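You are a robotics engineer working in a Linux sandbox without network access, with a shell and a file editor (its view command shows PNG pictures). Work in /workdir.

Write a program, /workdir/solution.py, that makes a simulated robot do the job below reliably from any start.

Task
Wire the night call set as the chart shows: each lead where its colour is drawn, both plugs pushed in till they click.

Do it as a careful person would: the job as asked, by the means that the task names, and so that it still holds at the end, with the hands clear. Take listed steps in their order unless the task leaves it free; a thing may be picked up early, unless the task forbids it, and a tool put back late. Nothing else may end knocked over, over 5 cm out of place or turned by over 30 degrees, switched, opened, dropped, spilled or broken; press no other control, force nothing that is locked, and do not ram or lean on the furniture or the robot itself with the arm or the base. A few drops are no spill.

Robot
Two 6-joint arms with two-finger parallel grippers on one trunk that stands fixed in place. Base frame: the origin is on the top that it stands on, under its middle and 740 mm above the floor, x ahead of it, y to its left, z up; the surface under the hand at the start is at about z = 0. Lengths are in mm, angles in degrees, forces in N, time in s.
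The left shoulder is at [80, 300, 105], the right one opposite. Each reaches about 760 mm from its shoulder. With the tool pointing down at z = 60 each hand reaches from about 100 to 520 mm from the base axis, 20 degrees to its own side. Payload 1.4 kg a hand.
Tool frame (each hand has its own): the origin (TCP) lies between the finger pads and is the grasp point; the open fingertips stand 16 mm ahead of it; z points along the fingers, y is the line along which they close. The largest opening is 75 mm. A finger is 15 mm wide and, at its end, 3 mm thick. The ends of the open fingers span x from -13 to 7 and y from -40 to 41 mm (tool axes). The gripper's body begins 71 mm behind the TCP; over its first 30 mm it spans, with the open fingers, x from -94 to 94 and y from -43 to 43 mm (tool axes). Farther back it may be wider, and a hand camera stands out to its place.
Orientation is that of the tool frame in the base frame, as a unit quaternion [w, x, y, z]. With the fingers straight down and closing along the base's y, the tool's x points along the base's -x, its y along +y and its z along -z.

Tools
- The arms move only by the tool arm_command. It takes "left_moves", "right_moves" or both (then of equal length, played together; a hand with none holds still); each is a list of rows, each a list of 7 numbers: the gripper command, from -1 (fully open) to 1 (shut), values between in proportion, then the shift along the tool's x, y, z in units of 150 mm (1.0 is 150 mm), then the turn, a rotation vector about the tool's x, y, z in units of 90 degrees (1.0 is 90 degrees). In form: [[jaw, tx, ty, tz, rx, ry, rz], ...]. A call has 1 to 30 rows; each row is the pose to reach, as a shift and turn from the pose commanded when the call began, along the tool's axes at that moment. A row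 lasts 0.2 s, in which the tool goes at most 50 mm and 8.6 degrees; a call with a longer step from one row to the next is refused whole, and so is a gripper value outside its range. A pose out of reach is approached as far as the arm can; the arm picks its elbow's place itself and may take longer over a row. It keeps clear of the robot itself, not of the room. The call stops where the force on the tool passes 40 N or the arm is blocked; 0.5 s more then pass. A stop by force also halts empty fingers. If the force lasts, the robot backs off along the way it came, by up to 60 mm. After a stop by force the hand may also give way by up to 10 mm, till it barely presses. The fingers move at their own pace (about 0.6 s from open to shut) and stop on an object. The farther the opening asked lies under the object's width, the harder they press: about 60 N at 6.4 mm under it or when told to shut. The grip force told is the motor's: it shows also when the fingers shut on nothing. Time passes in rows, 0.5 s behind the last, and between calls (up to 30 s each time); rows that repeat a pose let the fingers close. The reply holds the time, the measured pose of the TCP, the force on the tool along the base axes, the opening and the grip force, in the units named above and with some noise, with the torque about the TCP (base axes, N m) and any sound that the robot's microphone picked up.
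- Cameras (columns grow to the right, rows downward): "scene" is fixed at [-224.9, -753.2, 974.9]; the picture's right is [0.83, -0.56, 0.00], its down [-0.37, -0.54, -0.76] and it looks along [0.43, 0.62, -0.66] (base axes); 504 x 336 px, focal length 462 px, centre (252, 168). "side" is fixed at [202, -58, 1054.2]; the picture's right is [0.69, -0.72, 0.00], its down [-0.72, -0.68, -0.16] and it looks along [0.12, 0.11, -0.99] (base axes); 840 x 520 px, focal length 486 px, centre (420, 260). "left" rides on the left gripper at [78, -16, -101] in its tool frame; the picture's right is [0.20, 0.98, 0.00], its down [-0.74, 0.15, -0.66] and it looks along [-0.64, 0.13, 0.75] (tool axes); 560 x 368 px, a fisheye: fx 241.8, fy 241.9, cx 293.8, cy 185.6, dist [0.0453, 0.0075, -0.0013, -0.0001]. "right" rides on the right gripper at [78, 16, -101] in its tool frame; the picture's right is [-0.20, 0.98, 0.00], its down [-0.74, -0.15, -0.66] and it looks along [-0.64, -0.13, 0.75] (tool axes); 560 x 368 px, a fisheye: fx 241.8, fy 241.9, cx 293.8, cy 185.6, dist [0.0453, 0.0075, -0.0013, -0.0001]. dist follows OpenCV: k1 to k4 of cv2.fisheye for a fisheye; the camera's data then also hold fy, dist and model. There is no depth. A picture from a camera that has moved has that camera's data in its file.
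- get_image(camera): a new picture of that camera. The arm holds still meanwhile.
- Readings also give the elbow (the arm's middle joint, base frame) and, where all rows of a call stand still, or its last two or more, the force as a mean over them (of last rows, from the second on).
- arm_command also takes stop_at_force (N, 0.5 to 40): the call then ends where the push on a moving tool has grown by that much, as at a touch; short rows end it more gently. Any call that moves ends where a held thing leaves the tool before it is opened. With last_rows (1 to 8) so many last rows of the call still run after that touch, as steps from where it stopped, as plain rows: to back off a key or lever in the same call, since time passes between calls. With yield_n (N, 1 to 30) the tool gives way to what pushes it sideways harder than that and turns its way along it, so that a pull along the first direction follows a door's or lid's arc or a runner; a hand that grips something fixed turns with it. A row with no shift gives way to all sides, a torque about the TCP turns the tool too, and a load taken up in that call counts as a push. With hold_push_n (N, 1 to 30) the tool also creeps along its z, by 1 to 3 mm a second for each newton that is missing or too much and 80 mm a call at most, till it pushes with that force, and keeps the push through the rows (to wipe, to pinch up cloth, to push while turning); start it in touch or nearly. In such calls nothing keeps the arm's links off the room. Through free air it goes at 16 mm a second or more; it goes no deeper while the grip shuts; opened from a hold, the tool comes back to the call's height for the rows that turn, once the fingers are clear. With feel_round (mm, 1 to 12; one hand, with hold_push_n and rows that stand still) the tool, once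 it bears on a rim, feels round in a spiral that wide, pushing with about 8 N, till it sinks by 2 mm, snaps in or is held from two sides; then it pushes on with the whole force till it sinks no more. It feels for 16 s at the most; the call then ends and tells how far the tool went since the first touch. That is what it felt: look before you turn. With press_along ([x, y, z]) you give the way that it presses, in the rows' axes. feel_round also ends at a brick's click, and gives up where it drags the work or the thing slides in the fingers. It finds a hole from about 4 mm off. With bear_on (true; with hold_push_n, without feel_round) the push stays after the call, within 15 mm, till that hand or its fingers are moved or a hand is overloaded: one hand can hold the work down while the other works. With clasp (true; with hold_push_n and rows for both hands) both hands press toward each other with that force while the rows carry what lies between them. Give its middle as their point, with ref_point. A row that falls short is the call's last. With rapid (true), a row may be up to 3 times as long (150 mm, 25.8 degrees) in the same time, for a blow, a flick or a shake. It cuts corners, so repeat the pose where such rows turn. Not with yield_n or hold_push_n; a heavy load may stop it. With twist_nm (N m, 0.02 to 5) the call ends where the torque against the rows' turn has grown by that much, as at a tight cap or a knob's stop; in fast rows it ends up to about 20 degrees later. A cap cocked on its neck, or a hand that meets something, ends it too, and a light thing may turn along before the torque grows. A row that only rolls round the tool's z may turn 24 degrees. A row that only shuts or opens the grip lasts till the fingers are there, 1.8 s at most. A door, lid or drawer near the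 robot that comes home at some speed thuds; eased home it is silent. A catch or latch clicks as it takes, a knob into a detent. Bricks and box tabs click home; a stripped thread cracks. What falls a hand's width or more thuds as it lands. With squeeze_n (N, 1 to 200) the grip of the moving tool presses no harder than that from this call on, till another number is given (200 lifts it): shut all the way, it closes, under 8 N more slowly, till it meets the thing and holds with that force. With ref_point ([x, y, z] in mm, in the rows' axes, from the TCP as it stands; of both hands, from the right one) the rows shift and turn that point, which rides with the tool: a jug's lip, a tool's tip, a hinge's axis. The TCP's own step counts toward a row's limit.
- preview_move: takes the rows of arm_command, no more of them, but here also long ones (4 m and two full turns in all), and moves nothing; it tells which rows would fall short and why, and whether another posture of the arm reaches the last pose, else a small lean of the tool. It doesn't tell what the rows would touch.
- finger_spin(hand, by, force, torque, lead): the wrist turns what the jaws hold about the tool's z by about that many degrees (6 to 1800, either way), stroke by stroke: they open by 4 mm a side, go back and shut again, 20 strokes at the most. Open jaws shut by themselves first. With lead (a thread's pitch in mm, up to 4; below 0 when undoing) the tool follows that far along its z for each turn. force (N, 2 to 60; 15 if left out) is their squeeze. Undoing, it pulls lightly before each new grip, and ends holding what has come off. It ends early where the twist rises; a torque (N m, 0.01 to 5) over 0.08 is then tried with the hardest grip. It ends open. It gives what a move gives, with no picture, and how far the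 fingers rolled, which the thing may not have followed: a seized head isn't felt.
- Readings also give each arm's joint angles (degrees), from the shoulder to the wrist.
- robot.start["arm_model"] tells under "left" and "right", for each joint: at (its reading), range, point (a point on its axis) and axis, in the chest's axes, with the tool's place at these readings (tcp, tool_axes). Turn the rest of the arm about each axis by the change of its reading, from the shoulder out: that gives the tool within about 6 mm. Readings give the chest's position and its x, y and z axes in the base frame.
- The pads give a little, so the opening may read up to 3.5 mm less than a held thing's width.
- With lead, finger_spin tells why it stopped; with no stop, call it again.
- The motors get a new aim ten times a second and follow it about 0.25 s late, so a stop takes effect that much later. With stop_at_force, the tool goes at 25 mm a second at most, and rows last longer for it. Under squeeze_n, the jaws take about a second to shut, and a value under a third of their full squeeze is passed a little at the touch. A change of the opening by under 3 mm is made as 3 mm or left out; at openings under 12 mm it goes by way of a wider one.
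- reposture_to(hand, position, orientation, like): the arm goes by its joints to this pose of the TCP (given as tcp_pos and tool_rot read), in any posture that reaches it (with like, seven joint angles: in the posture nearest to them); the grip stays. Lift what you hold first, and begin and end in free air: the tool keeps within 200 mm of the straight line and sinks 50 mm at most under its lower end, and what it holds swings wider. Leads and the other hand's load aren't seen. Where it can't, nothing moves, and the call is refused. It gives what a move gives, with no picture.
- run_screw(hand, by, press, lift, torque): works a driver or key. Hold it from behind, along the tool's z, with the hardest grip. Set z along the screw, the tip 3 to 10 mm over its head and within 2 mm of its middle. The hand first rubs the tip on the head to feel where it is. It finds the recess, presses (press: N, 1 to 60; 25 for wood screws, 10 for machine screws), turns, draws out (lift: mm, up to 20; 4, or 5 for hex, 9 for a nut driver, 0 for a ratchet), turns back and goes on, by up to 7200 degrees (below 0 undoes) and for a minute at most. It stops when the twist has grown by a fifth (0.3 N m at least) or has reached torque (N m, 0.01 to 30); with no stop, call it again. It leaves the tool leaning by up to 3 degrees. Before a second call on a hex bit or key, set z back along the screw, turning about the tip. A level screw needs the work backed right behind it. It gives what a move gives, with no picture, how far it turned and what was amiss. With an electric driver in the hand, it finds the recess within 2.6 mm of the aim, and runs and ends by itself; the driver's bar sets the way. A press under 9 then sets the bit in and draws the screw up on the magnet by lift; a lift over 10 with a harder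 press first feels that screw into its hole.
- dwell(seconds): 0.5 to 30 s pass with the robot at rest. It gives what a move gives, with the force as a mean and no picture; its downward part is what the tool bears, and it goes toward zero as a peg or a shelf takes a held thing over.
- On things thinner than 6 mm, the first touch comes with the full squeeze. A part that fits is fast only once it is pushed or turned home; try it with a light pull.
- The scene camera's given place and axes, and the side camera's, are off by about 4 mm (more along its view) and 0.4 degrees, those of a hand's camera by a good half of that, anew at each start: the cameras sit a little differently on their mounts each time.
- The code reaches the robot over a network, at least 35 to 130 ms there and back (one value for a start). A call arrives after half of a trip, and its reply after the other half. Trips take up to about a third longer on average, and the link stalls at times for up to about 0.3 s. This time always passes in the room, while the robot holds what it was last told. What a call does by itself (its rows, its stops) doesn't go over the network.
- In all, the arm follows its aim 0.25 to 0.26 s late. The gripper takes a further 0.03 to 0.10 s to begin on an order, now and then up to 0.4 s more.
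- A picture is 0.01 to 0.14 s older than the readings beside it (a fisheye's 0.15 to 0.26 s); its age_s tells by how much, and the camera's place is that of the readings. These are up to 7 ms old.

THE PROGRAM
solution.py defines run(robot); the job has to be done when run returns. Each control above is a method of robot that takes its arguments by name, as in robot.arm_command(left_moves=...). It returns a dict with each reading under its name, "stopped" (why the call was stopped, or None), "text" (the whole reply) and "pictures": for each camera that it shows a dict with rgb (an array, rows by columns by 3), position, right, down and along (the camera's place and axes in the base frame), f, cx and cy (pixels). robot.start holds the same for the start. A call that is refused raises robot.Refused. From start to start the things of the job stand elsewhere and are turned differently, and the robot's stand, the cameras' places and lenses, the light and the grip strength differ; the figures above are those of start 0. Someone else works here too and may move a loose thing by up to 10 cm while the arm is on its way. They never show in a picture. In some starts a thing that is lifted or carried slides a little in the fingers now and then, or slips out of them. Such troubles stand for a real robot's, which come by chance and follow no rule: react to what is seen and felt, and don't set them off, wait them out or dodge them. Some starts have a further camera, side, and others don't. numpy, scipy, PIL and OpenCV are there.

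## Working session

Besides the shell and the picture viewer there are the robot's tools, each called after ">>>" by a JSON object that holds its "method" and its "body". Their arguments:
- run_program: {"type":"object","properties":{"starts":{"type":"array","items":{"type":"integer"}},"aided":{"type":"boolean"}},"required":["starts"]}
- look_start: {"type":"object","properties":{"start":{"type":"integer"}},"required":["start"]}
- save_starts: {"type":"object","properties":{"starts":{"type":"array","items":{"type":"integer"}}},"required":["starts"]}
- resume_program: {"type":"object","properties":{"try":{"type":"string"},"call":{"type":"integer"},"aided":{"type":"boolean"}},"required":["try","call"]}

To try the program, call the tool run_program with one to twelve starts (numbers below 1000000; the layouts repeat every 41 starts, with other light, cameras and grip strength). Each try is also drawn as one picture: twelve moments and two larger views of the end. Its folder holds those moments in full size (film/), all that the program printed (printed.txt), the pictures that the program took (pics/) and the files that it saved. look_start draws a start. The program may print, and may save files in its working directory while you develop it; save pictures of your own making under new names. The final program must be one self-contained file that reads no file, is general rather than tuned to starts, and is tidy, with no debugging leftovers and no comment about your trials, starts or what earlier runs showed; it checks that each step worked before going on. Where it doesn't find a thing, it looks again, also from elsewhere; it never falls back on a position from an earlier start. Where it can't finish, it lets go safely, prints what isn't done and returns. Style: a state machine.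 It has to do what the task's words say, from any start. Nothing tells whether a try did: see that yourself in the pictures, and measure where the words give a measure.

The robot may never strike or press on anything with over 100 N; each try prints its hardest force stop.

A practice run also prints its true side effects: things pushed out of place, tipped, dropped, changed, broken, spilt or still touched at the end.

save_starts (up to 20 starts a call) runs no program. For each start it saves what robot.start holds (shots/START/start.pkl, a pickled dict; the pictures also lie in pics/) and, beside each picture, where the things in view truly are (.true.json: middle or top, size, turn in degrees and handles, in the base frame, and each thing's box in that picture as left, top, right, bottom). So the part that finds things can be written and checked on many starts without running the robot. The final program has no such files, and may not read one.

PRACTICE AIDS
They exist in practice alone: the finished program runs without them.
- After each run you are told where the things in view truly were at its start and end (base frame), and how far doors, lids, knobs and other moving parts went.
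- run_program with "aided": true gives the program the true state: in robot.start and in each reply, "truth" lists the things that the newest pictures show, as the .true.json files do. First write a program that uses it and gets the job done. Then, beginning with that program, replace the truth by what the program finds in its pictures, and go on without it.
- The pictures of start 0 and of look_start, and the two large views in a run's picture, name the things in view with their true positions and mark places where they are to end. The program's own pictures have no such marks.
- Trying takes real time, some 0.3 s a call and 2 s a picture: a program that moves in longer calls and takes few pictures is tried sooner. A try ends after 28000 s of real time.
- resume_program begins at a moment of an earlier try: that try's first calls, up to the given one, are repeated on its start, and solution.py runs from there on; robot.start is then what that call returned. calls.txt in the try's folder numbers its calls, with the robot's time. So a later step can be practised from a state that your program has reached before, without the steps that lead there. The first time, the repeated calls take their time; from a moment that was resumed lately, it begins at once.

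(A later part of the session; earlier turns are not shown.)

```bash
            rows = int(max(distance_of(here, goal) / pace, turn / 6.5)) + 1
''')
sub(f,'Move each hand along straight lines through its goals.  Only from a hand that touches nothing is the sag learnt.','Move each hand straight through its goals.  The sag can be learnt only from a hand that touches nothing.')
between(f,'''        """Move so that a hanging lead doesn't begin''','        self.check_arrival(hand, goals[-1])','''        """Move so that a hanging lead doesn't swing: each change of speed is spread over a swing's six rows."""
        path = self.plan(hand, goals, pace)
        path = [self.angles[hand]] * 5 + path + path[-1:] * 4
        aims, _ = self.aims_along(hand, [np.mean(path[row:row + 6], axis=0) for row in range(len(path) - 4)])
        self.send({hand: aims})
''')
sub(f,'''        return angles + self.sag[hand] + np.degrees(self.torques(hand, angles, point, force) * (1 / self.STIFFNESS + self.FLEX))
''','''        bend = self.torques(hand, angles, point, force) * (1 / self.STIFFNESS + self.FLEX)
        return angles + self.sag[hand] + np.degrees(bend)

    def ramp(self, hand, aim, rows, rest=0):
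        """Change the aim evenly over some rows."""
        self.send({hand: np.linspace(self.aim[hand], aim, rows + 1)[1:]}, rest)
''')
between(f,'        """A picture with its pose.  Without','        view = View(picture','''        """A picture with its pose.  Without learn it leaves the calibration alone, as for an arm bent by a push."""
        picture = self.robot.get_image(camera=hand)["pictures"][hand]
        tool = camera_pose(picture) @ inverse(self.calibration.nominal[hand])
        angles = self.chains[hand].solve(tool, self.angles[hand])
''')
E
cat > m5.py <<'E'
# ---------------------------------------------------------------------------------------------------- planning

CARRY_HEIGHT = 130
# How high the fingers are when a lead that hangs from them touches the table, and when it is carried over the others.
HANGING_HEIGHT, FLIGHT_HEIGHT = 440, 515
# How far apart the two legs of a lead's bend lie when nothing pulls at it.
LEGS_APART = 68
# The fingers' lowest corner and the corners of the camera's case (tool axes).
CORNER = np.array([6.0, 0, 16])
CAMERA_CASE = grid((62, 96), (-34, 0, 34), (-118, -84))
# Sections of a finger (tool axes): z, the x of its front and back edges, and its thickness.
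FINGER_SECTIONS = np.array([[16, -6, 6, 3], [-10, -25, 7, 8], [-35, -43, 7, 24], [-52, -65, 7, 25], [-62, -94, 7, 25]])


def grip_of(frame, height=0.0, turned=False):
    """The hand's pose for gripping a plug or cord on the table from behind or, turned, from its front."""
    tool = hand_pose([*apply(frame, [6 if turned else -6, 0, 0])[:2], height], yaw_of(frame) + 180 * turned, TILT)
    return shifted(tool, -tool[:3, :3] @ CORNER)


def usual_hold(kind):
    """A plug's pose in the hand that has gripped it as planned."""
    plug = plug_pose([0, 0, kind.radius], 0)
    return inverse(grip_of(plug)) @ plug


def plug_facing(socket, kind, roll, offset, turn=(0, 0, 0)):
    """The pose of a plug, rolled about its pin, with its tip at an offset from a socket's mouth, turned about that."""
    mouth = from_twist([0, SOCKET_Y[socket], SOCKET_Z, *turn]) @ from_twist([0, 0, 0, roll, 0, 0])
    return mouth @ plug_pose(np.add([-kind.tip, 0, 0], offset), 0)


def raised(tool, height):
    return shifted(tool, [0, 0, max(0, height - tool[2, 3])])


def lifted_off(tool):
    """The pose in which the open fingers have left what they gripped."""
    return tool @ pose(np.eye(3), [-13, 0, -34])


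def bearing(tool):
    """The yaw along which a hand's camera looks."""
    return np.degrees(np.arctan2(-tool[0, 1], tool[1, 1]))


def above(frame, height, ahead=0, beside=0):
    """A point at some height over the table, ahead of and beside something that lies there."""
    return np.r_[apply(frame, [ahead, beside, 0])[:2], height]


def hand_fits(tool, opening, filled):
    """Whether the hand can come down to this pose past the units and the plugs in the filled sockets."""
    sections = np.linspace(FINGER_SECTIONS[:-1], FINGER_SECTIONS[1:], 5).reshape(-1, 4)
    finger = np.concatenate([grid(np.linspace(front, back, 4), [opening / 2, opening / 2 + thickness], [z])
                             for z, front, back, thickness in sections])
    x, y, z = apply(tool, np.r_[finger, finger * [1, -1, 1], BODY, CAMERA_CASE]).T
    top = np.select([x > 14, x > -1.5, x > -14], [100, 86, 17], -10) * (np.abs(y) < 375)
    for socket in filled:
        top = np.maximum(top, np.select([x > -33, x > -50], [52, 45]) * (np.abs(y - SOCKET_Y[socket]) < 10))
    return not np.any((top > 0) & (z < top))


def count_near(marks, places, within):
    """How many of the marks lie near each of the places."""
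    return sum(np.linalg.norm((places - mark)[..., :2], axis=-1) < within for mark in marks)


def cheapest(costs, choices, further_cost):
    """The least cost and its choice.  The further cost is slow to tell, so it is asked only of those that can win."""
    least, best = np.inf, None
    for index in np.argsort(costs):
        if costs[index] >= least:
            break
        cost = costs[index] + further_cost(choices[index])
        if cost < least:
            least, best = cost, choices[index]
    return least, best


class Errand:
    """One plug's way.

    A hand grips the plug, or its cord some length behind it, and takes it to a socket or lays it down on a spot.
    If the lead's other end is free, the whole lead is lifted off the table, and that end is set down first.
    The hand comes from behind or, turned, from the front.  If it comes askew, the fingers turn the plug as they shut.
    """

    def __init__(self, plug, hand, behind=0, turned=False, skew=0):
        self.plug, self.kind, self.colour, self.hand = plug, plug.kind, plug.colour, hand
        self.behind, self.turned, self.skew = behind, turned, skew
        self.radius = 2.0 if behind else plug.kind.radius
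        self.opening = 2 * self.radius + (16 if behind else 12) + 0.35 * abs(skew)
        self.socket = self.roll = self.spot = self.other_spot = self.origin = None
        self.setbacks = 0

    def frame(self, back=0):
        """The pose of the part to grip, or of the cord some length back from it."""
        return self.plug.course.frame(self.behind + back) if self.behind + back else self.plug.frame

    def tool(self, height):
        return grip_of(self.frame() @ plug_pose([0, 0, 0], self.skew), height, self.turned)

    def laying(self, spot, height):
        """The hand's pose that has the plug on a spot."""
        return grip_of(spot @ plug_pose([-self.behind, 0, 0], 0), height, self.turned)

    def under_fingers(self, points):
        """Whether the fingers land on or catch each point (0 to 1), given from the part to grip."""
        ahead, beside, _ = np.moveaxis(apply(plug_pose([0, 0, 0], 180 * self.turned - self.skew), points), -1, 0)
        return (np.abs(ahead + 3) <= 10) * np.interp(np.abs(beside) - self.opening / 2, [1, 5], [1, 0])

    def in_the_way(self):
        """How many square mm of cord show where the fingers come."""
        course = self.plug.course
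        fingers = self.under_fingers(grid(self.behind - Course.BEHIND, Course.BESIDE, [0])).reshape(course.low.shape)
        stray = course.own * (np.abs(Course.BESIDE) > np.where(Course.BEHIND[:, None] < 20, self.kind.radius + 5, 8))
        return 2 * float((fingers * (np.maximum(course.low, 0.3 * course.high) + 0.5 * stray)).sum())


class Planner:
    """Chooses what to do next with the plugs that lie on the table.

    The leads are wired one at a time from left to right, an inner one before the one around it.  Leads that lie on the
    next one, or where it is to hang, are laid aside first, so that none gets caught in another.  The places where a
    grip has failed or a plug was laid before are shunned.
    """
    AROUND = grid(np.arange(-200, 61, 3), np.arange(-60, 61, 3), [0])
    NEED_OF_ROOM = np.maximum(np.exp(-(AROUND ** 2).sum(axis=1) / 35 ** 2),
                              0.1 * (AROUND[:, 0] < 0) * (np.abs(AROUND[:, 1]) < 30))

    def __init__(self, job):
        self.rig, self.scene, self.plugs = job.rig, job.scene, job.plugs
        self.wiring, self.filled, self.failed, self.laid = job.wiring, job.filled, job.failed, job.laid
        self.order = sorted(KINDS, key=lambda colour: self.sockets(colour)[-1])
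        self.first_plugs = functools.lru_cache(None)(self.first_plugs)
        self.takers = functools.lru_cache(None)(self.takers)

    # ------------------------------------------------------------ the leads

    def sockets(self, colour):
        return [socket for socket, wanted in enumerate(self.wiring) if wanted == colour]

    def empty_socket(self, colour):
        return min(set(self.sockets(colour)) - self.filled)

    def free(self, colour):
        """Whether neither end of a lead is plugged in."""
        return self.filled.isdisjoint(self.sockets(colour))

    def plugs_of(self, *colours):
        return [plug for plug in self.plugs if plug.colour in colours]

    def mate(self, plug):
        """The lead's other plug, or the plug itself if no other is seen."""
        return next((other for other in self.plugs_of(plug.colour) if other is not plug), plug)

    def side(self, plug):
        """1 for the plug on the left leg of its lead's bend, -1 for the one on the right."""
        beyond = self.mate(plug).course.frame(110 if self.mate(plug) is not plug else 200)
        return 1 if (inverse(plug.course.frame(110)) @ beyond)[1, 3] < 0 else -1

    def hidden_by(self, colour, other):
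        """At how many places one lead is hidden where another's cord runs."""
        cord = [point for plug in self.plugs_of(other) for point in plug.course.points[Course.KNOTS >= -24]]
        return sum(count_near(cord, plug.course.frame(behind)[:3, 3], 10) > 0
                   for plug in self.plugs_of(colour) for behind in plug.course.under[other])

    def lying_on(self, colour):
        """The free leads that lie on this one."""
        return {other for other in filter(self.free, others(colour))
                if self.hidden_by(colour, other) > self.hidden_by(other, colour)}

    def intrusion(self, colour, points):
        """How far a row of points reaches into the room that a lead needs before its sockets."""
        ys = SOCKET_Y[self.sockets(colour)]
        return np.minimum(points[..., 0] + 235, np.ptp(ys) / 2 + 30 - np.abs(points[..., 1] - ys.mean())).max(axis=-1)

    # ------------------------------------------------------------ what the hands can do

    def can_grip(self, hand, tool, spare=8):
        in_reach = all(self.rig.reach(hand, raised(tool, z), spare) is not None for z in (0, 95))
        return in_reach and hand_fits(tool, 28, self.filled)

    def can_surely_grip(self, hand, spot):
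        """Whether a hand can grip a plug that has been put on a spot and has come to lie a little off it."""
        return all(self.can_grip(hand, grip_of(spot @ plug_pose([-30, 0, 0], turn))) for turn in (-20, 20))

    def can_lay(self, errand, spot):
        return self.can_grip(errand.hand, errand.laying(spot, 0))

    def hover(self, hand, spot, turned=False):
        """The place over which a hand holds a hanging lead, so that the lower plug comes to lie on a spot."""
        return shifted(spot, (-50 if turned else 35) * unit((spot[:3, 3] - self.rig.shoulder(hand)) * [1, 1, 0]))

    def can_set_down(self, hand, spot):
        return np.linalg.norm((above(self.hover(hand, spot), 0, 25) - self.rig.shoulder(hand))[:2]) < 625

    def across(self, hand, socket):
        """How far a hand has to reach to its side for a socket."""
        return abs(SOCKET_Y[socket] - self.rig.shoulder(hand)[1])

    def roll_at(self, hand, socket, held=None):
        """How the hand is rolled at a socket, or None if it can't serve it.

        Leaning toward its own side, a hand reaches farther across and shares the push among its wrist's joints.
        """
        kind = KINDS[self.wiring[socket]]
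        held, spare = (usual_hold(kind), 26) if held is None else (held, 18)
        for roll in np.array([38, 30, 20, 10]) * (-1 if hand == "left" else 1):
            home = plug_facing(socket, kind, roll, [kind.pin, 0, 0]) @ inverse(held)
            if (hand_fits(home, 2 * kind.radius + 12, self.filled) and self.rig.reach(hand, home, spare) is not None
                    and self.rig.reach(hand, raised(home, CARRY_HEIGHT), 12) is not None):
                return roll
        return None

    def takers(self, socket):
        """The hands that can serve a socket, each with its roll.  At its far end a hand sees too little of the row."""
        far_end = {"left": len(SOCKET_Y) - 1, "right": 0}
        rolls = {hand: self.roll_at(hand, socket) for hand in HANDS if socket != far_end[hand]}
        return {hand: roll for hand, roll in rolls.items() if roll}

    def grip_cost(self, errand):
        """What speaks against a grip: cords by the fingers or over the lead, failures near it, and an awkward hold."""
        frame, failed, under = errand.frame(), self.failed[errand.colour], errand.plug.course.under
        caught = sum(errand.under_fingers(apply(inverse(frame), plug.course.line)).sum()
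                     for plug in self.plugs_of(*others(errand.colour)))
        threaded = any(np.any(under[other] > errand.behind) for other in under if not self.free(other))
        strained = not self.can_grip(errand.hand, errand.tool(0), 22)
        return (max(errand.in_the_way(), 6 * caught)
                + 12 * count_near(failed, frame[:3, 3], 12) + 8 * count_near(failed, frame[:3, 3], 40)
                + 3 * strained + 15 * threaded
                + 8 * bool(errand.behind) + errand.behind / 12 + 25 * errand.turned + abs(errand.skew) / 4)

    # ------------------------------------------------------------ where to put things

    def clutter(self, colour, spots):
        """What speaks against putting a plug of this colour on each of the spots."""
        cords = self.scene.cords(np.array([apply(spot, self.AROUND) for spot in spots]), others(colour))
        return cords @ self.NEED_OF_ROOM + 6 * count_near(self.laid[colour], np.array(spots)[:, :3, 3], 45)

    def spot_before(self, socket, possible, yaws=(0,)):
        """The cost and pose of the best spot from which to take a plug to a socket when its other end is in."""
        y, colour = SOCKET_Y[socket], self.wiring[socket]
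        other_y = SOCKET_Y[self.sockets(colour)].sum() - y
        places = grid([-85, -110, -145, -185, -225], y + np.arange(-240, 241, 15), [0])
        far = np.linalg.norm(places - [-110, y, 0], axis=1) / 20
        taut = np.interp(np.linalg.norm(places - [-50, other_y, 0], axis=1), [280, 340], [0, 40])
        crossed = np.interp((places[:, 1] - other_y) * np.sign(y - other_y), [0, 80], [30, 0])
        costs = self.clutter(colour, [plug_pose(place, 0) for place in places]) + far + taut + crossed

        def further_cost(spot):
            if not possible(spot):
                return np.inf
            return 25 * (not any(self.can_surely_grip(hand, spot) for hand in self.takers(socket)))

        return cheapest([cost + abs(yaw) / 8 for cost in costs for yaw in yaws],
                        [plug_pose(place, yaw) for place in places for yaw in yaws], further_cost)

    def first_plugs(self, colour):
        """For each hand and side of a free lead to begin with: the cost, the socket and the spot for the other end."""
        found = {}
        for side, (socket, other) in zip((1, -1), itertools.permutations(self.sockets(colour))):
            for hand in self.takers(socket):
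                cost, spot = self.spot_before(other, functools.partial(self.can_set_down, hand))
                if spot is not None and abs(spot[1, 3] - SOCKET_Y[other]) < 130:
                    found[hand, side] = cost, socket, spot
        return found

    def lay_aside(self, errand):
        """Give an errand the best lane for its whole lead: clear of the others and of the room that they need first."""
        colour, side = errand.colour, self.side(errand.plug)
        lanes = [plug_pose(place, np.interp(place[1], [-590, -350, 350, 590], [-25, 0, 0, 25]))
                 for place in grid([-90, -120], np.arange(-585, 586, 15), [0])]
        ends = [{end: lane @ plug_pose([0, end * LEGS_APART / 2, 0], 0) for end in (1, -1)} for lane in lanes]
        area = grid(np.arange(-200, 41, 4), np.linspace(-0.5, 0.5, 18) * LEGS_APART, [0])
        areas = np.array([apply(lane, area) for lane in lanes])
        costs = sum(self.clutter(colour, [spots[end] for spots in ends]) for end in (1, -1)) / 2
        costs += np.array([abs(lane[1, 3] - SOCKET_Y[self.sockets(colour)].mean()) / 100 for lane in lanes])
        for earlier in self.order[:self.order.index(colour)]:
            costs += np.interp(self.intrusion(earlier, areas), [-50, 0, 60], [0, 25, 50])
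            costs += 40 * ((self.scene.cords(areas, [earlier]) > 0.5).sum(axis=1) > 10) * self.free(earlier)

        def held_spot(spots):
            return spots[side] @ plug_pose([-110, 90 * side, 0], 110 * side) if errand.turned else spots[side]

        def further_cost(spots):
            if not (self.can_set_down(errand.hand, spots[-side]) and self.can_lay(errand, held_spot(spots))):
                return np.inf
            return 25 * (not any(self.can_surely_grip(hand, spots[end]) for hand, end in self.first_plugs(colour)))

        cost, best = cheapest(costs, ends, further_cost)
        if best:
            errand.spot, errand.other_spot = held_spot(best), best[-side]
        return cost

    def lay_handy(self, errand, socket):
        """Give an errand the best spot from which its plug can be taken to a socket."""
        yaws = np.sign(errand.plug.yaw) * np.array([0, 35, 60, 80]) if errand.turned else [0]
        cost, errand.spot = self.spot_before(socket, functools.partial(self.can_lay, errand), yaws)
        return cost

    # ------------------------------------------------------------ the choice

    def grips(self, plug):
        """The ways to take hold of a plug or its cord."""
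        places = [0, *np.intersect1d(plug.course.lying, np.arange(34, 150, 8))]
        errands = [Errand(plug, hand, behind, turned)
                   for hand, turned, behind in itertools.product(HANDS, (False, True), places)]
        errands += [Errand(plug, hand, skew=skew) for hand in HANDS for skew in (-36, -18, 18, 36)]
        return [errand for errand in errands if self.can_grip(errand.hand, errand.tool(0))]

    def complete(self, way):
        """Give an errand its socket or its spot, and tell what that costs."""
        errand, wire = way
        colour, hand = errand.colour, errand.hand
        if not wire:
            return self.lay_aside(errand) if self.free(colour) else self.lay_handy(errand, self.empty_socket(colour))
        if self.free(colour):
            beginning = self.first_plugs(colour).get((hand, self.side(errand.plug)))
            cost, errand.socket, errand.other_spot = beginning or (np.inf, None, None)
        else:
            cost, errand.socket = 0, self.empty_socket(colour)
        if errand.socket is None or hand not in self.takers(errand.socket):
            return np.inf
        errand.roll = self.takers(errand.socket)[hand]
        return cost + self.across(hand, errand.socket) / 200

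    def hindrances(self, target):
        """The leads to lay aside before this one is wired, and what it costs to leave them where they are."""
        intrusions = [(self.intrusion(target, plug.course.points[Course.KNOTS >= -32]), plug.colour)
                      for plug in self.plugs_of(*filter(self.free, others(target))) if self.free(target)]
        to_clear = {colour for depth, colour in intrusions if depth > 10}
        for _ in KINDS:
            to_clear = to_clear.union(*map(self.lying_on, to_clear or {target}))
        return to_clear, np.interp(max(intrusions, default=[0])[0], [5, 15, 60], [0, 35, 80])

    def choose(self):
        """The best errand, or None.  A lead with one end in is finished first."""
        if not self.plugs:
            return None
        target = min(filter(self.plugs_of, self.order), key=self.free)
        to_clear, crowding = self.hindrances(target)
        costs, ways = [], []
        for plug in self.plugs:
            burden = 40 * bool(self.lying_on(plug.colour))
            wiring = crowding if plug.colour == target else 200
            laying = 25 + wiring if plug.colour == target or plug.colour not in to_clear else 0
            for errand in self.grips(plug):
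                cost = self.grip_cost(errand) + burden
                costs.append(cost + laying + 12 * len(self.laid[plug.colour]))
                ways.append((errand, False))
                if not errand.behind and not errand.turned:
                    costs.append(cost + wiring)
                    ways.append((copy.copy(errand), True))
        _, way = cheapest(costs, ways, self.complete)
        return way and way[0]

    def reseating(self, socket):
        """The errand for a plug that sticks in its socket without having clicked, or None."""
        colour, rolls = self.wiring[socket], self.takers(socket)
        if not rolls:
            return None
        hand = min(rolls, key=lambda hand: self.across(hand, socket))
        frame = plug_facing(socket, KINDS[colour], rolls[hand], [0.7 * KINDS[colour].pin, 0, 0])
        errand = Errand(Sighting(colour, frame), hand)
        errand.socket, errand.roll = socket, rolls[hand]
        return errand


E
python3 - <<'E'
from ed import *
f='m6.py'
sub(f,'errand.plug.colour','errand.colour',0)
between(f,'    """The state machine.','    def __init__','''    """The state machine.  Each state is a method that does one step, checks it and returns the next state.

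    begin > survey > read_chart > choose; then, round after round:
        choose > approach > reach_down > grip > lift > (set_down), and on by
            lay_down > release > survey > choose, to move a lead, or by
            carry > inspect > align > enter > press > release > survey > choose, to plug it in.
    A plug that doesn't click goes by (regrip >) withdraw back to inspect.  Any trouble leads to recover.
    """
    # The cameras' x and z, the hands' tilt, and the cameras' ys (of the left one; the right one's are opposite).
    LOOKOUTS = [(-235, 255, 7, (480, 290, 95)), (-268, 235, -8, (290, 95)), (-160, 220, 4, (540, 360, 40))]
    CHART_LOOKOUTS = [("left", -150, 40, 280), ("right", -150, -40, 280),
                      ("left", -90, 60, 260), ("right", -90, -60, 300)]
    # Where the pin is aimed, from the socket's middle, at one attempt after the other.
    PECKS = [(0, 0), (0, 0), (0, 2), (0, -2), (2, 0), (-2, 0)]
    MOST_ROUNDS, MOST_TROUBLES = 80, 40

''')
sub(f,'''    def run(self, state=None):
        state = state or self.begin
''','''    def run(self):
        state = self.begin
''')
sub(f,'''            rig.move({hand: self.way_to(hand, self.lookout(hand, x, y, z, tilt)) for hand, y in zip(HANDS, stop)}, rest=1)
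''','''            ways = {hand: self.way_to(hand, self.lookout(hand, x, y, z, tilt)) for hand, y in zip(HANDS, stop)}
            rig.move(ways, rest=1)
''')
sub(f,'''        """Tell which plugs are still home, which stick in their sockets without a click, and which lie on the table."""''','''        """Tell which plugs are still home, which stick in a socket without a click, and which lie on the table."""''')
sub(f,'''        self.plugs = []
        for colour in KINDS:''','''        self.plugs, seen = [], [plug for plug in seen if not self.rig.on_foot(plug.position)]
        for colour in KINDS:''')
sub(f,' and not self.rig.on_foot(plug.position)][:loose]','][:loose]')
between(f,'    def facing(self','    def beside_socket','''    def facing(self, depth, turn=(0, 0, 0)):
        """The hand's pose that has the held plug's tip at some depth in its socket."""
        errand, offset = self.errand, [depth, *self.PECKS[self.pecks]]
        return plug_facing(errand.socket, errand.kind, errand.roll, offset, turn) @ inverse(self.held)

''')
sub(f,'rig.send({hand: np.linspace(rig.aim[hand], self.pushing(depth, force, turn), rows + 1)[1:]})','rig.ramp(hand, self.pushing(depth, force, turn), rows)')
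sub(f,'rig.send({hand: np.linspace(rig.aim[hand], rig.pushing(hand, self.beside_socket(3), self.tip_in_hand(), 4), 7)[1:]}, rest=1)','rig.ramp(hand, rig.pushing(hand, self.beside_socket(3), self.tip_in_hand(), 4), rows=6, rest=1)')
between(f,'    def begin(self):','    def survey','''    def begin(self):
        """Seek the set in the first pictures."""
        rig = self.rig
        for hand in HANDS:
            view = View(rig.robot.start["pictures"][hand], hand, rig.angles[hand], rig.opening(hand))
            rig.calibration.locate(view, search=True)
        for hand in HANDS:
            rig.rest_aim(hand)
        return self.survey

''')
sub(f,'''    def read_chart(self):
''','''    def read_chart(self):
        """Read from the chart which colour goes into which socket."""
''')
sub(f,'''    def choose(self):
''','''    def choose(self):
        """Pick the next errand, till all ten plugs are home."""
''')
between(f,'        seen = tabletop.fit_plug(plug.colour','        if seen:','''        seen = tabletop.fit_plug(plug.colour, plug.position, plug.yaw)
        if seen is None:
            nearby = tabletop.plugs([plug.colour], plug.position, 45)
            seen = min(nearby, key=lambda other: distance_of(other.frame, plug.frame), default=None)
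''')
sub(f,'''    def grip(self):
''','''    def grip(self):
        """Shut the fingers, and note how the plug sits between them."""
''')
sub(f,'''            points += [above(near, 220), above((near + far) / 2, 300), above(other.frame(20), 400), above(other.frame(-25), FLIGHT_HEIGHT)]
''','''            points += [above(near, 220), above((near + far) / 2, 300),
                       above(other.frame(20), 400), above(other.frame(-25), FLIGHT_HEIGHT)]
''')
sub(f,'''        rig.haul(hand, rig.through_air(hand, points, bearing(goal)) + [shifted(goal, ahead * spot[:3, 0] + [0, 0, 15]), shifted(goal, [0, 0, 10])])
''','''        trailing = [shifted(goal, ahead * spot[:3, 0] + [0, 0, 15]), shifted(goal, [0, 0, 10])]
        rig.haul(hand, rig.through_air(hand, points, bearing(goal)) + trailing)
''')
sub(f,'''    def release(self):
''','''    def release(self):
        """Let go and back off."""
''')
sub('dbg.py','''    try: job.run(job.survey if snap else None)''','''    if snap: job.begin = job.survey
    try: job.run()''')
E
python3 build.py; for f in m[0-9].py; do awk -v f=$f 'length>120{print f":"NR": "$0}' $f; done; wc ../solution.py
cat > replay.py <<'E'
import sys,pickle,importlib.util,numpy as np,io,contextlib
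run,limit=sys.argv[1],int(sys.argv[2]); log=pickle.load(open('../runs/%s/log.pkl'%run,'rb'))['log']
class Done(BaseException): pass
class Fake:
    class Refused(Exception): pass
    def __init__(s): s.start=log[0][2]; s.i=0; s.calls=[]; s.skips=0
    def __getattr__(s,name):
        if name.startswith('__'): raise AttributeError(name)
        def call(**kw):
            s.calls.append((name,kw))
            while True:
                s.i+=1
                if s.i>=min(len(log),limit): raise Done
                if log[s.i][0]==name and log[s.i][1].get('camera')==kw.get('camera'): return log[s.i][2]
                if name=='reposture_to': s.i-=1; raise s.Refused
                s.skips+=1
        return call
out=[]
for path in sys.argv[3:]:
    spec=importlib.util.spec_from_file_location('s',path); m=importlib.util.module_from_spec(spec); spec.loader.exec_module(m)
    r=Fake(); buf=io.StringIO()
    with contextlib.redirect_stdout(buf):
        try: m.run(r)
        except Done: pass
    out.append(r.calls); print(path,len(r.calls),'calls, skips',r.skips,buf.getvalue().splitlines()[:8])
a,b=out; worst=0
assert [c[0] for c in a]==[c[0] for c in b]
for (n,k),(_,l) in zip(a,b):
    assert k.keys()==l.keys()
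    for key in k:
        if not isinstance(k[key],str): worst=max(worst,np.abs(np.array(k[key])-np.array(l[key])).max())
print('largest difference',worst)
E
timeout 560 python3 replay.py 031_start66 420 old/v32/solution.py ../solution.py
```

```text
m6.py:316:         """Find how the plug sits in the fingers now: a light touch on the unit tells how far forward, a picture the rest."""
  1913  11516 103264 ../solution.py
old/v32/solution.py 259 calls, skips 22 ['trouble in release: the right hand is held back', 'trouble in survey: the left hand is held back', 'trouble in survey: the left hand is held back', 'trouble in survey: the left hand is held back', 'trouble in survey: the left hand is held back', 'trouble in survey: the left hand is held back', 'trouble in survey: the left hand is held back', 'trouble in survey: the left hand is held back']
../solution.py 259 calls, skips 22 ['trouble in release: the right hand is held back', 'trouble in survey: the left hand is held back', 'trouble in survey: the left hand is held back', 'trouble in survey: the left hand is held back', 'trouble in survey: the left hand is held back', 'trouble in survey: the left hand is held back', 'trouble in survey: the left hand is held back', 'trouble in survey: the left hand is held back']
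largest difference 0
```

```bash
cd /workdir/dev; ls; wc -l m*.py; awk 'length>120 {print FILENAME": "FNR}' m*.py; sed -n 305,325p m6.py; free -g; nproc
```

```text
Gleft.npy
Gright.npy
base.py
build.py
core.py
dbg.py
e1.py
e10.py
e2.py
e3.py
e4.py
e5.py
e6.py
e7.py
e8.py
e9.py
ed.py
fing.py
geo.py
hc.py
inj.py
inj2.py
inj3.py
kfit.py
kin.py
layouts.pkl
m0.py
m1.py
m2.py
m3.py
m4.py
m5.py
m6.py
masks.py
mktemplate.py
model1.py
model2.py
mosaic.npy
off.py
old
ortho.py
p1.py
p2.py
p3.py
p4.py
p5.py
plugs1.py
pr.py
r.py
replay.py
res.py
sfm.py
sh.py
t1.py
t10.py
t11.py
t12.py
t13.py
t14.py
t15.py
t16.py
t17.py
t18.py
t19.py
t2.py
t20.py
t21.py
t22.py
t23.py
t24.py
t25.py
t26.py
t27.py
t28.py
t29.py
t3.py
t30.py
t31.py
t32.py
t33.py
t34.py
t35.py
t36.py
t37.py
t38.py
t39.py
t4.py
t40.py
t41.py
t5.py
t50.py
t51.py
t52.py
t6.py
t60.py
t61.py
t62.py
t63.py
t64.py
t65.py
t66.py
t67.py
t68.py
t69.py
t7.py
t8.py
t9.py
table.py
te.py
template.txt
tl.py
tr.sh
view.py
x1.py
    98 m0.py
    50 m1.py
   291 m2.py
   376 m3.py
   240 m4.py
   370 m5.py
   447 m6.py
    14 masks.py
    17 mktemplate.py
    34 model1.py
    22 model2.py
  1959 total
m6.py: 316
model1.py: 9
model2.py: 6
    def carry(self):
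        """Bring the plug over its socket."""
        rig, hand = self.rig, self.errand.hand
        goal = raised(self.beside_socket(-22), 100)
        way = rig.through_air(hand, [rig.tool(hand)[:3, 3], raised(goal, CARRY_HEIGHT)[:3, 3]], bearing(goal))
        rig.haul(hand, way[:-1] + [raised(goal, CARRY_HEIGHT), goal])
        self.check_hold()
        rig.look(hand)
        return self.inspect

    def inspect(self):
        """Find how the plug sits in the fingers now: a light touch on the unit tells how far forward, a picture the rest."""
        rig, errand, hand = self.rig, self.errand, self.errand.hand
        rig.move({hand: [self.beside_socket(-14)]}, pace=18, learn=False)
        rig.ramp(hand, rig.pushing(hand, self.beside_socket(3), self.tip_in_hand(), 4), rows=6, rest=1)
        self.check_hold()
        view = rig.look(hand, learn=False)
        for _ in range(2):
            self.held = self.held @ plug_pose([-self.tip(view.tool())[0], 0, 0], 0)
            held = fit_held(view, errand.colour, self.held, self.scene.wood(hand))
            self.held = self.held if held is None else held
               total        used        free      shared  buff/cache   available
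Mem:               3           0           3           0           0           3
Swap:              0           0           0
2
```

```bash
cd /workdir/dev; cat m6.py
```

```text
# ---------------------------------------------------------------------------------------------------- the job

class Job:
    """The state machine.  Each state is a method that does one step, checks it and returns the next state.

    begin > survey > read_chart > choose; then, round after round:
        choose > approach > reach_down > grip > lift > (set_down), and on by
            lay_down > release > survey > choose, to move a lead, or by
            carry > inspect > align > enter > press > release > survey > choose, to plug it in.
    A plug that doesn't click goes by (regrip >) withdraw back to inspect.  Any trouble leads to recover.
    """
    # The cameras' x and z, the hands' tilt, and the cameras' ys (of the left one; the right one's are opposite).
    LOOKOUTS = [(-235, 255, 7, (480, 290, 95)), (-268, 235, -8, (290, 95)), (-160, 220, 4, (540, 360, 40))]
    CHART_LOOKOUTS = [("left", -150, 40, 280), ("right", -150, -40, 280),
                      ("left", -90, 60, 260), ("right", -90, -60, 300)]
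    # Where the pin is aimed, from the socket's middle, at one attempt after the other.
    PECKS = [(0, 0), (0, 0), (0, 2), (0, -2), (2, 0), (-2, 0)]
    MOST_ROUNDS, MOST_TROUBLES = 80, 40

    def __init__(self, robot):
        self.rig = Rig(robot)
        self.wiring, self.filled, self.unlocated = None, set(), set(HANDS)
        self.scene, self.plugs, self.stuck = Scene(), [], []
        self.failed, self.laid = {colour: [] for colour in KINDS}, {colour: [] for colour in KINDS}
        self.errand = self.held = self.lead = self.empty_sag = None
        self.pecks = self.presses = self.troubles = self.rounds = 0

    def run(self):
        state = self.begin
        while state:
            try:
                state = state()
            except (Trouble, ValueError, IndexError, cv2.error) as trouble:
                print("trouble in %s: %s" % (state.__name__, trouble))
                self.troubles += 1
                state = self.recover if self.troubles < self.MOST_TROUBLES + 5 else self.finish

    # ------------------------------------------------------------ helpers

    def missing(self, colour):
        """How many plugs of a colour aren't in yet."""
        return 2 - sum(self.wiring[socket] == colour for socket in self.filled)

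    def lookout(self, hand, x, y, z, tilt):
        """The pose that has the hand's camera at a point, tilted as little more than asked as the wrist allows."""
        for tilt in range(tilt, tilt + 40, 2):
            tool = hand_pose([0, 0, 0], 0, tilt)
            tool = shifted(tool, [x, y, z] - (tool @ self.rig.calibration.mount(hand))[:3, 3])
            if self.rig.reach(hand, tool, 5) is not None:
                return tool
        raise Trouble("a lookout is out of reach")

    def parked(self, hand):
        x, z, tilt, _ = self.LOOKOUTS[0]
        return self.lookout(hand, x, self.rig.shoulder(hand)[1] + (130 if hand == "left" else -130), z, tilt)

    def way_to(self, hand, goal, height=95):
        """Up, across and down to a goal."""
        first, last = raised(self.rig.tool(hand), height), raised(goal, height)
        halfway = hand_pose((first[:3, 3] + last[:3, 3]) / 2, (bearing(first) + bearing(last)) / 2, TILT)
        return [first] + [halfway] * int(abs(bearing(first) - bearing(last)) > 100) + [last, goal]

    def go_alone(self, hand, goal):
        """Bring one hand to a goal while the other makes room."""
        other = HANDS[hand == "left"]
        self.rig.move({hand: self.way_to(hand, goal), other: [self.parked(other)]}, rest=1)

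    def look_over(self, x, z, tilt, ys):
        """What the hands' cameras show of the table from a row of places.  The hands go side by side, well apart."""
        rig, tabletops = self.rig, []
        middle = (rig.shoulder("left")[1] + rig.shoulder("right")[1]) / 2
        stops = [(max(left, middle + 40), min(-right, middle - 40)) for left, right in zip(ys, ys[::-1])]
        for stop in stops if rig.tool("left")[1, 3] + rig.tool("right")[1, 3] > 0 else stops[::-1]:
            ways = {hand: self.way_to(hand, self.lookout(hand, x, y, z, tilt)) for hand, y in zip(HANDS, stop)}
            rig.move(ways, rest=1)
            for hand in HANDS:
                view = rig.look(hand, search=hand in self.unlocated)
                self.unlocated -= {hand} if view.marks else set()
                tabletops += [] if hand in self.unlocated else [Tabletop(view)]
        return tabletops

    def take_stock(self, seen):
        """Tell which plugs are still home, which stick in a socket without a click, and which lie on the table."""
        taken = {socket: self.scene.in_socket(socket, colour) for socket, colour in enumerate(self.wiring or [])}
        self.filled = {socket for socket in self.filled if taken[socket] is not False}
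        self.stuck = [socket for socket in taken if taken[socket] and socket not in self.filled]
        self.plugs, seen = [], [plug for plug in seen if not self.rig.on_foot(plug.position)]
        for colour in KINDS:
            loose = self.missing(colour) - sum(self.wiring[socket] == colour for socket in self.stuck)
            self.plugs += [plug for plug in seen if plug.colour == colour][:loose]

    def tip_in_hand(self):
        return apply(self.held, [self.errand.kind.tip, 0, 0])

    def tip(self, tool):
        """Where the held plug's tip is from its socket's mouth."""
        return apply(tool, self.tip_in_hand()) - [0, SOCKET_Y[self.errand.socket], SOCKET_Z]

    def facing(self, depth, turn=(0, 0, 0)):
        """The hand's pose that has the held plug's tip at some depth in its socket."""
        errand, offset = self.errand, [depth, *self.PECKS[self.pecks]]
        return plug_facing(errand.socket, errand.kind, errand.roll, offset, turn) @ inverse(self.held)

    def beside_socket(self, depth):
        """The hand's pose that has the held plug before the plain front of the unit."""
        y = SOCKET_Y[self.errand.socket]
        neighbour = SOCKET_Y[np.abs(SOCKET_Y - y).argsort()[1]]
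        return shifted(self.facing(depth), [0, 14 * np.sign(neighbour - y), 0])

    def pushing(self, depth, force, turn=(0, 0, 0)):
        """The aim that pushes the plug along its socket with a force."""
        return self.rig.pushing(self.errand.hand, self.facing(depth, turn), self.tip_in_hand(), force) + self.lead

    def lean(self, depth, force, turn=(0, 0, 0), rows=2):
        """Push, and tell how deep the plug is then and by what turn it is askew."""
        rig, hand = self.rig, self.errand.hand
        rig.ramp(hand, self.pushing(depth, force, turn), rows)
        tool = rig.bent_tool(hand, self.tip_in_hand(), force)
        return self.tip(tool)[0], np.degrees(np.cross([1, 0, 0], (tool @ self.held)[:3, 0]))

    def rock(self, depth, force, turn, angle):
        """Push while the plug's rear end goes round in a small circle, which frees the joints of their friction."""
        circle = np.linspace(0, 2 * np.pi, 7)
        rocks = angle * np.c_[1.5 * np.sin(circle), np.cos(circle), np.sin(circle)]
        self.rig.send({self.errand.hand: [self.pushing(depth, force, np.add(turn, rock)) for rock in rocks]})

    def shut(self):
        rig, hand = self.rig, self.errand.hand
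        self.empty_sag, self.pecks, self.presses = rig.sag[hand], 0, 0
        rig.set_jaw(hand, 0)
        self.check_hold()

    def holding(self):
        """What is held has to show its width, less what it sinks into the pads."""
        errand = self.errand
        return abs(self.rig.opening(errand.hand) - (2 * errand.radius - 1.5)) <= (2 if errand.behind else 1.5)

    def check_hold(self):
        if not self.holding():
            raise Trouble("the fingers are shut on %.1f mm" % self.rig.opening(self.errand.hand))

    # ------------------------------------------------------------ finding things

    def begin(self):
        """Seek the set in the first pictures."""
        rig = self.rig
        for hand in HANDS:
            view = View(rig.robot.start["pictures"][hand], hand, rig.angles[hand], rig.opening(hand))
            rig.calibration.locate(view, search=True)
        for hand in HANDS:
            rig.rest_aim(hand)
        return self.survey

    def survey(self):
        """Look over the table and the sockets, from further places while plugs are missing."""
        self.rig.jaw = {hand: 20.0 if self.wiring else 75.0 for hand in HANDS}
        self.errand, self.scene, seen = None, Scene(), []
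        for lookout in self.LOOKOUTS:
            for tabletop in self.look_over(*lookout):
                self.scene.add(tabletop)
                seen = distinct(seen + tabletop.plugs(filter(self.missing, KINDS)))
            self.take_stock(seen)
            known = len(self.filled) + len(self.stuck) + sum(plug.fit > 0.75 for plug in self.plugs)
            if len(self.scene.tabletops) >= 8 and known == len(SOCKET_Y):
                break
        if not self.scene.tabletops:
            raise Trouble("the set isn't seen")
        for plug in self.plugs:
            plug.course = Course(self.scene, plug)
        return self.choose if self.wiring else self.read_chart

    def read_chart(self):
        """Read from the chart which colour goes into which socket."""
        for hand, x, y, z in self.CHART_LOOKOUTS:
            self.go_alone(hand, self.lookout(hand, x, y, z, 72))
            self.wiring = wiring_on_chart(self.rig.look(hand, learn=False))
            if self.wiring:
                return self.choose
        raise Trouble("the chart can't be read")

    def choose(self):
        """Pick the next errand, till all ten plugs are home."""
        self.rounds += 1
        if len(self.filled) == len(SOCKET_Y) or self.rounds > self.MOST_ROUNDS or self.troubles >= self.MOST_TROUBLES:
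            return self.finish
        self.errand = Planner(self).reseating(self.stuck[0]) if self.stuck else Planner(self).choose()
        if self.errand is None:
            raise Trouble("no plug can be reached")
        return self.regrip if self.stuck else self.approach

    # ------------------------------------------------------------ taking a plug

    def approach(self):
        """Hover over the place to grip, and look at it closely."""
        rig, errand, hand, plug = self.rig, self.errand, self.errand.hand, self.errand.plug
        planned, expected = errand.frame(), errand.in_the_way()
        rig.jaw[hand] = 0.0
        self.go_alone(hand, errand.tool(60))
        tabletop = Tabletop(rig.look(hand))
        self.scene.add(tabletop)
        seen = tabletop.fit_plug(plug.colour, plug.position, plug.yaw)
        if seen is None:
            nearby = tabletop.plugs([plug.colour], plug.position, 45)
            seen = min(nearby, key=lambda other: distance_of(other.frame, plug.frame), default=None)
        if seen:
            self.plugs[self.plugs.index(plug)] = errand.plug = seen
        errand.plug.course = Course(self.scene, errand.plug)
        there = errand.behind in errand.plug.course.shown if errand.behind else seen or tabletop.covers(plug)
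        change = to_twist(inverse(planned) @ errand.frame())
        as_planned = np.linalg.norm(change[:3]) <= 15 and abs(change[5]) <= 25 and errand.in_the_way() <= expected + 15
        if there and as_planned and Planner(self).can_grip(hand, errand.tool(0), 3):
            return self.reach_down
        self.failed[plug.colour].append(planned[:3, 3])
        if not there:
            raise Trouble("the %s lead isn't where it was" % plug.colour)
        return self.choose

    def reach_down(self):
        """Come down with shut fingers, so that no cord gets between them, and open them low."""
        rig, errand, hand = self.rig, self.errand, self.errand.hand
        rig.move({hand: [errand.tool(50), errand.tool(2 * errand.kind.radius + 5)]}, pace=20)
        rig.set_jaw(hand, errand.opening)
        rig.move({hand: [errand.tool(-2 if errand.behind else 0)]}, pace=6, learn=False)
        view = rig.look(hand)
        miss = apply(view.tool(), CORNER) - apply(errand.tool(0), CORNER)
        if miss[2] > (4 if view.marks else 9) or np.linalg.norm(miss[:2]) > 8:
            raise Trouble("the fingers are held off the %s lead" % errand.colour)
        return self.grip

    def grip(self):
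        """Shut the fingers, and note how the plug sits between them."""
        rig, errand, hand = self.rig, self.errand, self.errand.hand
        self.shut()
        held = inverse(rig.look(hand).tool()) @ errand.frame()
        along, across = unit(held[:3, 0] * [1, 0, 1]), np.array([0, np.sign(held[1, 1]), 0])
        self.held = pose(np.stack([along, across, np.cross(along, across)], axis=1), held[:3, 3] * [1, 0, 1])
        errand.origin = errand.plug.frame @ plug_pose([0, 0, 0], errand.skew)
        return self.lift

    def lift(self):
        """Peel the lead off the table along its cord, so that it sweeps nothing along; a free one till it hangs."""
        rig, errand, hand = self.rig, self.errand, self.errand.hand
        tool, other = raised(rig.tool(hand), 50), Planner(self).mate(errand.plug).course
        points = [tool[:3, 3], above(errand.frame(40), CARRY_HEIGHT)]
        if errand.other_spot is not None:
            near, far = errand.frame(100), other.frame(100)
            points += [above(near, 220), above((near + far) / 2, 300),
                       above(other.frame(20), 400), above(other.frame(-25), FLIGHT_HEIGHT)]
        rig.haul(hand, [tool] + rig.through_air(hand, points, bearing(tool)))
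        self.check_hold()
        if errand.other_spot is not None:
            return self.set_down
        return self.lay_down if errand.socket is None else self.carry

    def set_down(self):
        """Carry the hanging lead over all the others, and let its lower plug tip over backward onto its spot."""
        rig, errand, hand, spot = self.rig, self.errand, self.errand.hand, self.errand.other_spot
        goal = [0, SOCKET_Y[errand.socket], 0] if errand.spot is None else errand.spot[:3, 3]
        hover, height = Planner(self).hover(hand, spot, errand.turned), HANGING_HEIGHT - errand.behind
        beside = apply(inverse(spot), goal)[1]
        rig.glide(hand, rig.through_air(hand, [rig.tool(hand)[:3, 3], above(hover, FLIGHT_HEIGHT, 25)], yaw_of(spot)))
        self.check_hold()
        points = [rig.tool(hand)[:3, 3], above(hover, height, 25), above((hover + spot) / 2, 0.82 * height, -20),
                  above(spot, 0.64 * height, -85, 0.25 * beside), above(spot, 0.43 * height, -105, 0.65 * beside)]
        rig.glide(hand, rig.through_air(hand, points, yaw_of(spot)), pace=30)
        errand.other_spot = None
        return self.lay_down if errand.socket is None else self.carry

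    def regrip(self):
        """Take hold of a plug that sticks in its socket."""
        rig, errand, hand = self.rig, self.errand, self.errand.hand
        goal = errand.frame() @ inverse(usual_hold(errand.kind))
        rig.jaw[hand] = errand.opening
        self.go_alone(hand, lifted_off(goal))
        rig.look(hand)
        rig.move({hand: [goal]}, pace=6, learn=False)
        self.shut()
        self.held, self.lead = usual_hold(errand.kind), rig.aim[hand] - rig.angles[hand] - rig.sag[hand]
        return self.withdraw

    def lay_down(self):
        """Put the plug on its spot.  One that hangs by its cord is trailed into line on the way."""
        rig, errand, hand = self.rig, self.errand, self.errand.hand
        self.laid[errand.colour].append(errand.spot[:3, 3])
        spot, errand.spot, ahead = errand.spot, errand.origin, 0.7 * errand.behind
        goal, points = errand.laying(spot, 2), [rig.tool(hand)[:3, 3], above(spot, 100, ahead - errand.behind - 45)]
        trailing = [shifted(goal, ahead * spot[:3, 0] + [0, 0, 15]), shifted(goal, [0, 0, 10])]
        rig.haul(hand, rig.through_air(hand, points, bearing(goal)) + trailing)
        rig.move({hand: [goal]}, pace=4, learn=False)
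        return self.release

    def release(self):
        """Let go and back off."""
        rig, hand = self.rig, self.errand.hand
        rig.set_jaw(hand, self.errand.opening)
        if self.empty_sag is not None:
            rig.sag[hand] = self.empty_sag
        self.errand = self.held = self.empty_sag = None
        if rig.tool(hand)[2, 3] < CARRY_HEIGHT:
            rig.move({hand: [lifted_off(rig.tool(hand))]}, pace=15, learn=False)
        return self.survey

    # ------------------------------------------------------------ plugging it in

    def carry(self):
        """Bring the plug over its socket."""
        rig, hand = self.rig, self.errand.hand
        goal = raised(self.beside_socket(-22), 100)
        way = rig.through_air(hand, [rig.tool(hand)[:3, 3], raised(goal, CARRY_HEIGHT)[:3, 3]], bearing(goal))
        rig.haul(hand, way[:-1] + [raised(goal, CARRY_HEIGHT), goal])
        self.check_hold()
        rig.look(hand)
        return self.inspect

    def inspect(self):
        """Find how the plug sits in the fingers now: a light touch on the unit tells how far forward, a picture the rest."""
        rig, errand, hand = self.rig, self.errand, self.errand.hand
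        rig.move({hand: [self.beside_socket(-14)]}, pace=18, learn=False)
        rig.ramp(hand, rig.pushing(hand, self.beside_socket(3), self.tip_in_hand(), 4), rows=6, rest=1)
        self.check_hold()
        view = rig.look(hand, learn=False)
        for _ in range(2):
            self.held = self.held @ plug_pose([-self.tip(view.tool())[0], 0, 0], 0)
            held = fit_held(view, errand.colour, self.held, self.scene.wood(hand))
            self.held = self.held if held is None else held
        away = shifted(rig.tool(hand), [-11, 0, 0])
        errand.roll = Planner(self).roll_at(hand, errand.socket, self.held)
        shift = to_twist(inverse(usual_hold(errand.kind)) @ self.held)
        if errand.roll is None or abs(shift[0]) > 9 or abs(shift[4]) > 18:
            raise Trouble("the plug sits askew in the fingers")
        rig.move({hand: [away, self.facing(-13)]}, pace=9, learn=False)
        return self.align

    def align(self):
        """Bring the pin in line with the socket, just short of it."""
        rig, hand, trim = self.rig, self.errand.hand, np.zeros(6)
        for attempt in range(5):
            goal = self.facing(-5)
            rig.settle(hand, self.facing(-13), goal, trim)
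            miss = np.linalg.norm((self.tip(rig.look(hand).tool()) - self.tip(goal))[1:])
            if miss < 0.8 + 0.15 * attempt:
                break
            trim = np.clip(trim + 0.8 * (rig.angles_at(hand, goal) - rig.angles[hand]), -2.5, 2.5)
        self.check_hold()
        if miss > 3:
            raise Trouble("the plug can't be brought in line")
        self.lead = rig.aim[hand] - rig.angles[hand] - rig.sag[hand]
        return self.enter

    def enter(self):
        """Push lightly; a pin that stays on the socket's rim is tried again a little beside."""
        rig, entered = self.rig, max(3.2, self.errand.kind.pin / 4)
        rig.clicked = False
        self.lean(-1, 1, rows=3)
        self.lean(0, 7, rows=5)
        depth, _ = self.lean(5, 10)
        if depth < entered and not rig.clicked:
            self.rock(5, 10, (0, 0, 0), 1.5)
            depth, _ = self.lean(5, 11)
        if depth > entered or rig.clicked:
            return self.press
        self.lean(-8, 0, rows=3)
        if self.pecks + 1 == len(self.PECKS):
            raise Trouble("the plug doesn't find its socket")
        self.pecks += 1
        return self.inspect

    def press(self):
        """Push straight, and harder whenever the plug stands still, till it clicks."""
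        rig, hand, pin = self.rig, self.errand.hand, self.errand.kind.pin
        force, strongest, turn, stalls = 10, min(rig.strongest(hand, self.tip_in_hand()), 28), np.zeros(3), 0
        depth, gain = self.tip(rig.bent_tool(hand, self.tip_in_hand(), force))[0], pin - 12
        try:
            while not rig.clicked and stalls < 4:
                goal = min(depth + 5, pin + 1)
                if gain < 3:
                    stalls += force >= strongest
                    force = min(force + 3, strongest * (1 + 0.03 * stalls))
                    if force > 15:
                        self.rock(goal, force - 1, turn, 1.5 + 0.4 * stalls)
                if not rig.clicked:
                    reached, askew = self.lean(goal, force, turn)
                    depth, gain, turn = reached, reached - depth, np.clip(turn - 0.6 * askew, -3, 3)
            if rig.clicked:
                self.lean(pin + 1, min(force + 3, 16), turn)
            self.lean(pin if rig.clicked else min(depth, pin), 0, rows=3)
        except Trouble:
            self.check_hold()
        if not rig.clicked:
            return self.withdraw
        self.filled.add(self.errand.socket)
        return self.release

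    def withdraw(self):
        """Draw out a plug that hasn't been heard to click.  One that is all the way in and holds fast is home."""
        rig, hand = self.rig, self.errand.hand
        depth = self.tip(rig.look(hand, learn=False).tool())[0]
        for force in range(-3, -20, -3):
            before = np.inf
            while -6 < depth < before - 2:
                before, (depth, _) = depth, self.lean(depth - 5, force)
        self.lean(depth if depth > 0 else -12, 0, rows=3)
        self.presses += 1
        if depth > self.errand.kind.pin - 2:
            self.filled.add(self.errand.socket)
            return self.release
        if depth > -3 or self.presses > 1 + (self.errand.origin is None):
            raise Trouble("the plug doesn't click")
        return self.inspect

    # ------------------------------------------------------------ when something went wrong, and the end

    def recover(self):
        """Lay down what the hand still holds, near its socket or else where it came from; then let go and look anew."""
        rig, errand = self.rig, self.errand
        if errand is None:
            return self.survey if self.troubles < self.MOST_TROUBLES else self.finish
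        self.failed[errand.colour].append(errand.frame()[:3, 3])
        errand.setbacks += 1
        tool = rig.tool(errand.hand)
        if self.held is None or errand.setbacks > 3 or not self.holding():
            return self.release
        if apply(tool, self.tip_in_hand())[0] > 3 and tool[2, 3] < 65:
            return self.release
        if errand.other_spot is not None:
            errand.spot = errand.origin
        elif errand.spot is None:
            Planner(self).lay_handy(errand, errand.socket)
        if errand.spot is None or errand.setbacks == 3:
            errand.spot = plug_pose([min(tool[0, 3], -90), tool[1, 3], 0], bearing(tool) + 180 * errand.turned)
        rig.move({errand.hand: [shifted(tool, [-12, 0, 0])]}, pace=10, learn=False)
        return self.lay_down

    def finish(self):
        """Leave the hands open and clear, and tell what isn't done."""
        for hand in HANDS:
            try:
                self.rig.set_jaw(hand, 40.0)
                self.rig.move({hand: self.way_to(hand, self.parked(hand))}, learn=False)
            except Trouble as trouble:
                print("the %s hand isn't parked: %s" % (hand, trouble))
        undone = [colour for colour in KINDS if self.missing(colour)]
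        print("Not wired: " + ", ".join(undone) if undone else "All five leads are wired as the chart shows.")


def run(robot):
    Job(robot).run()
```

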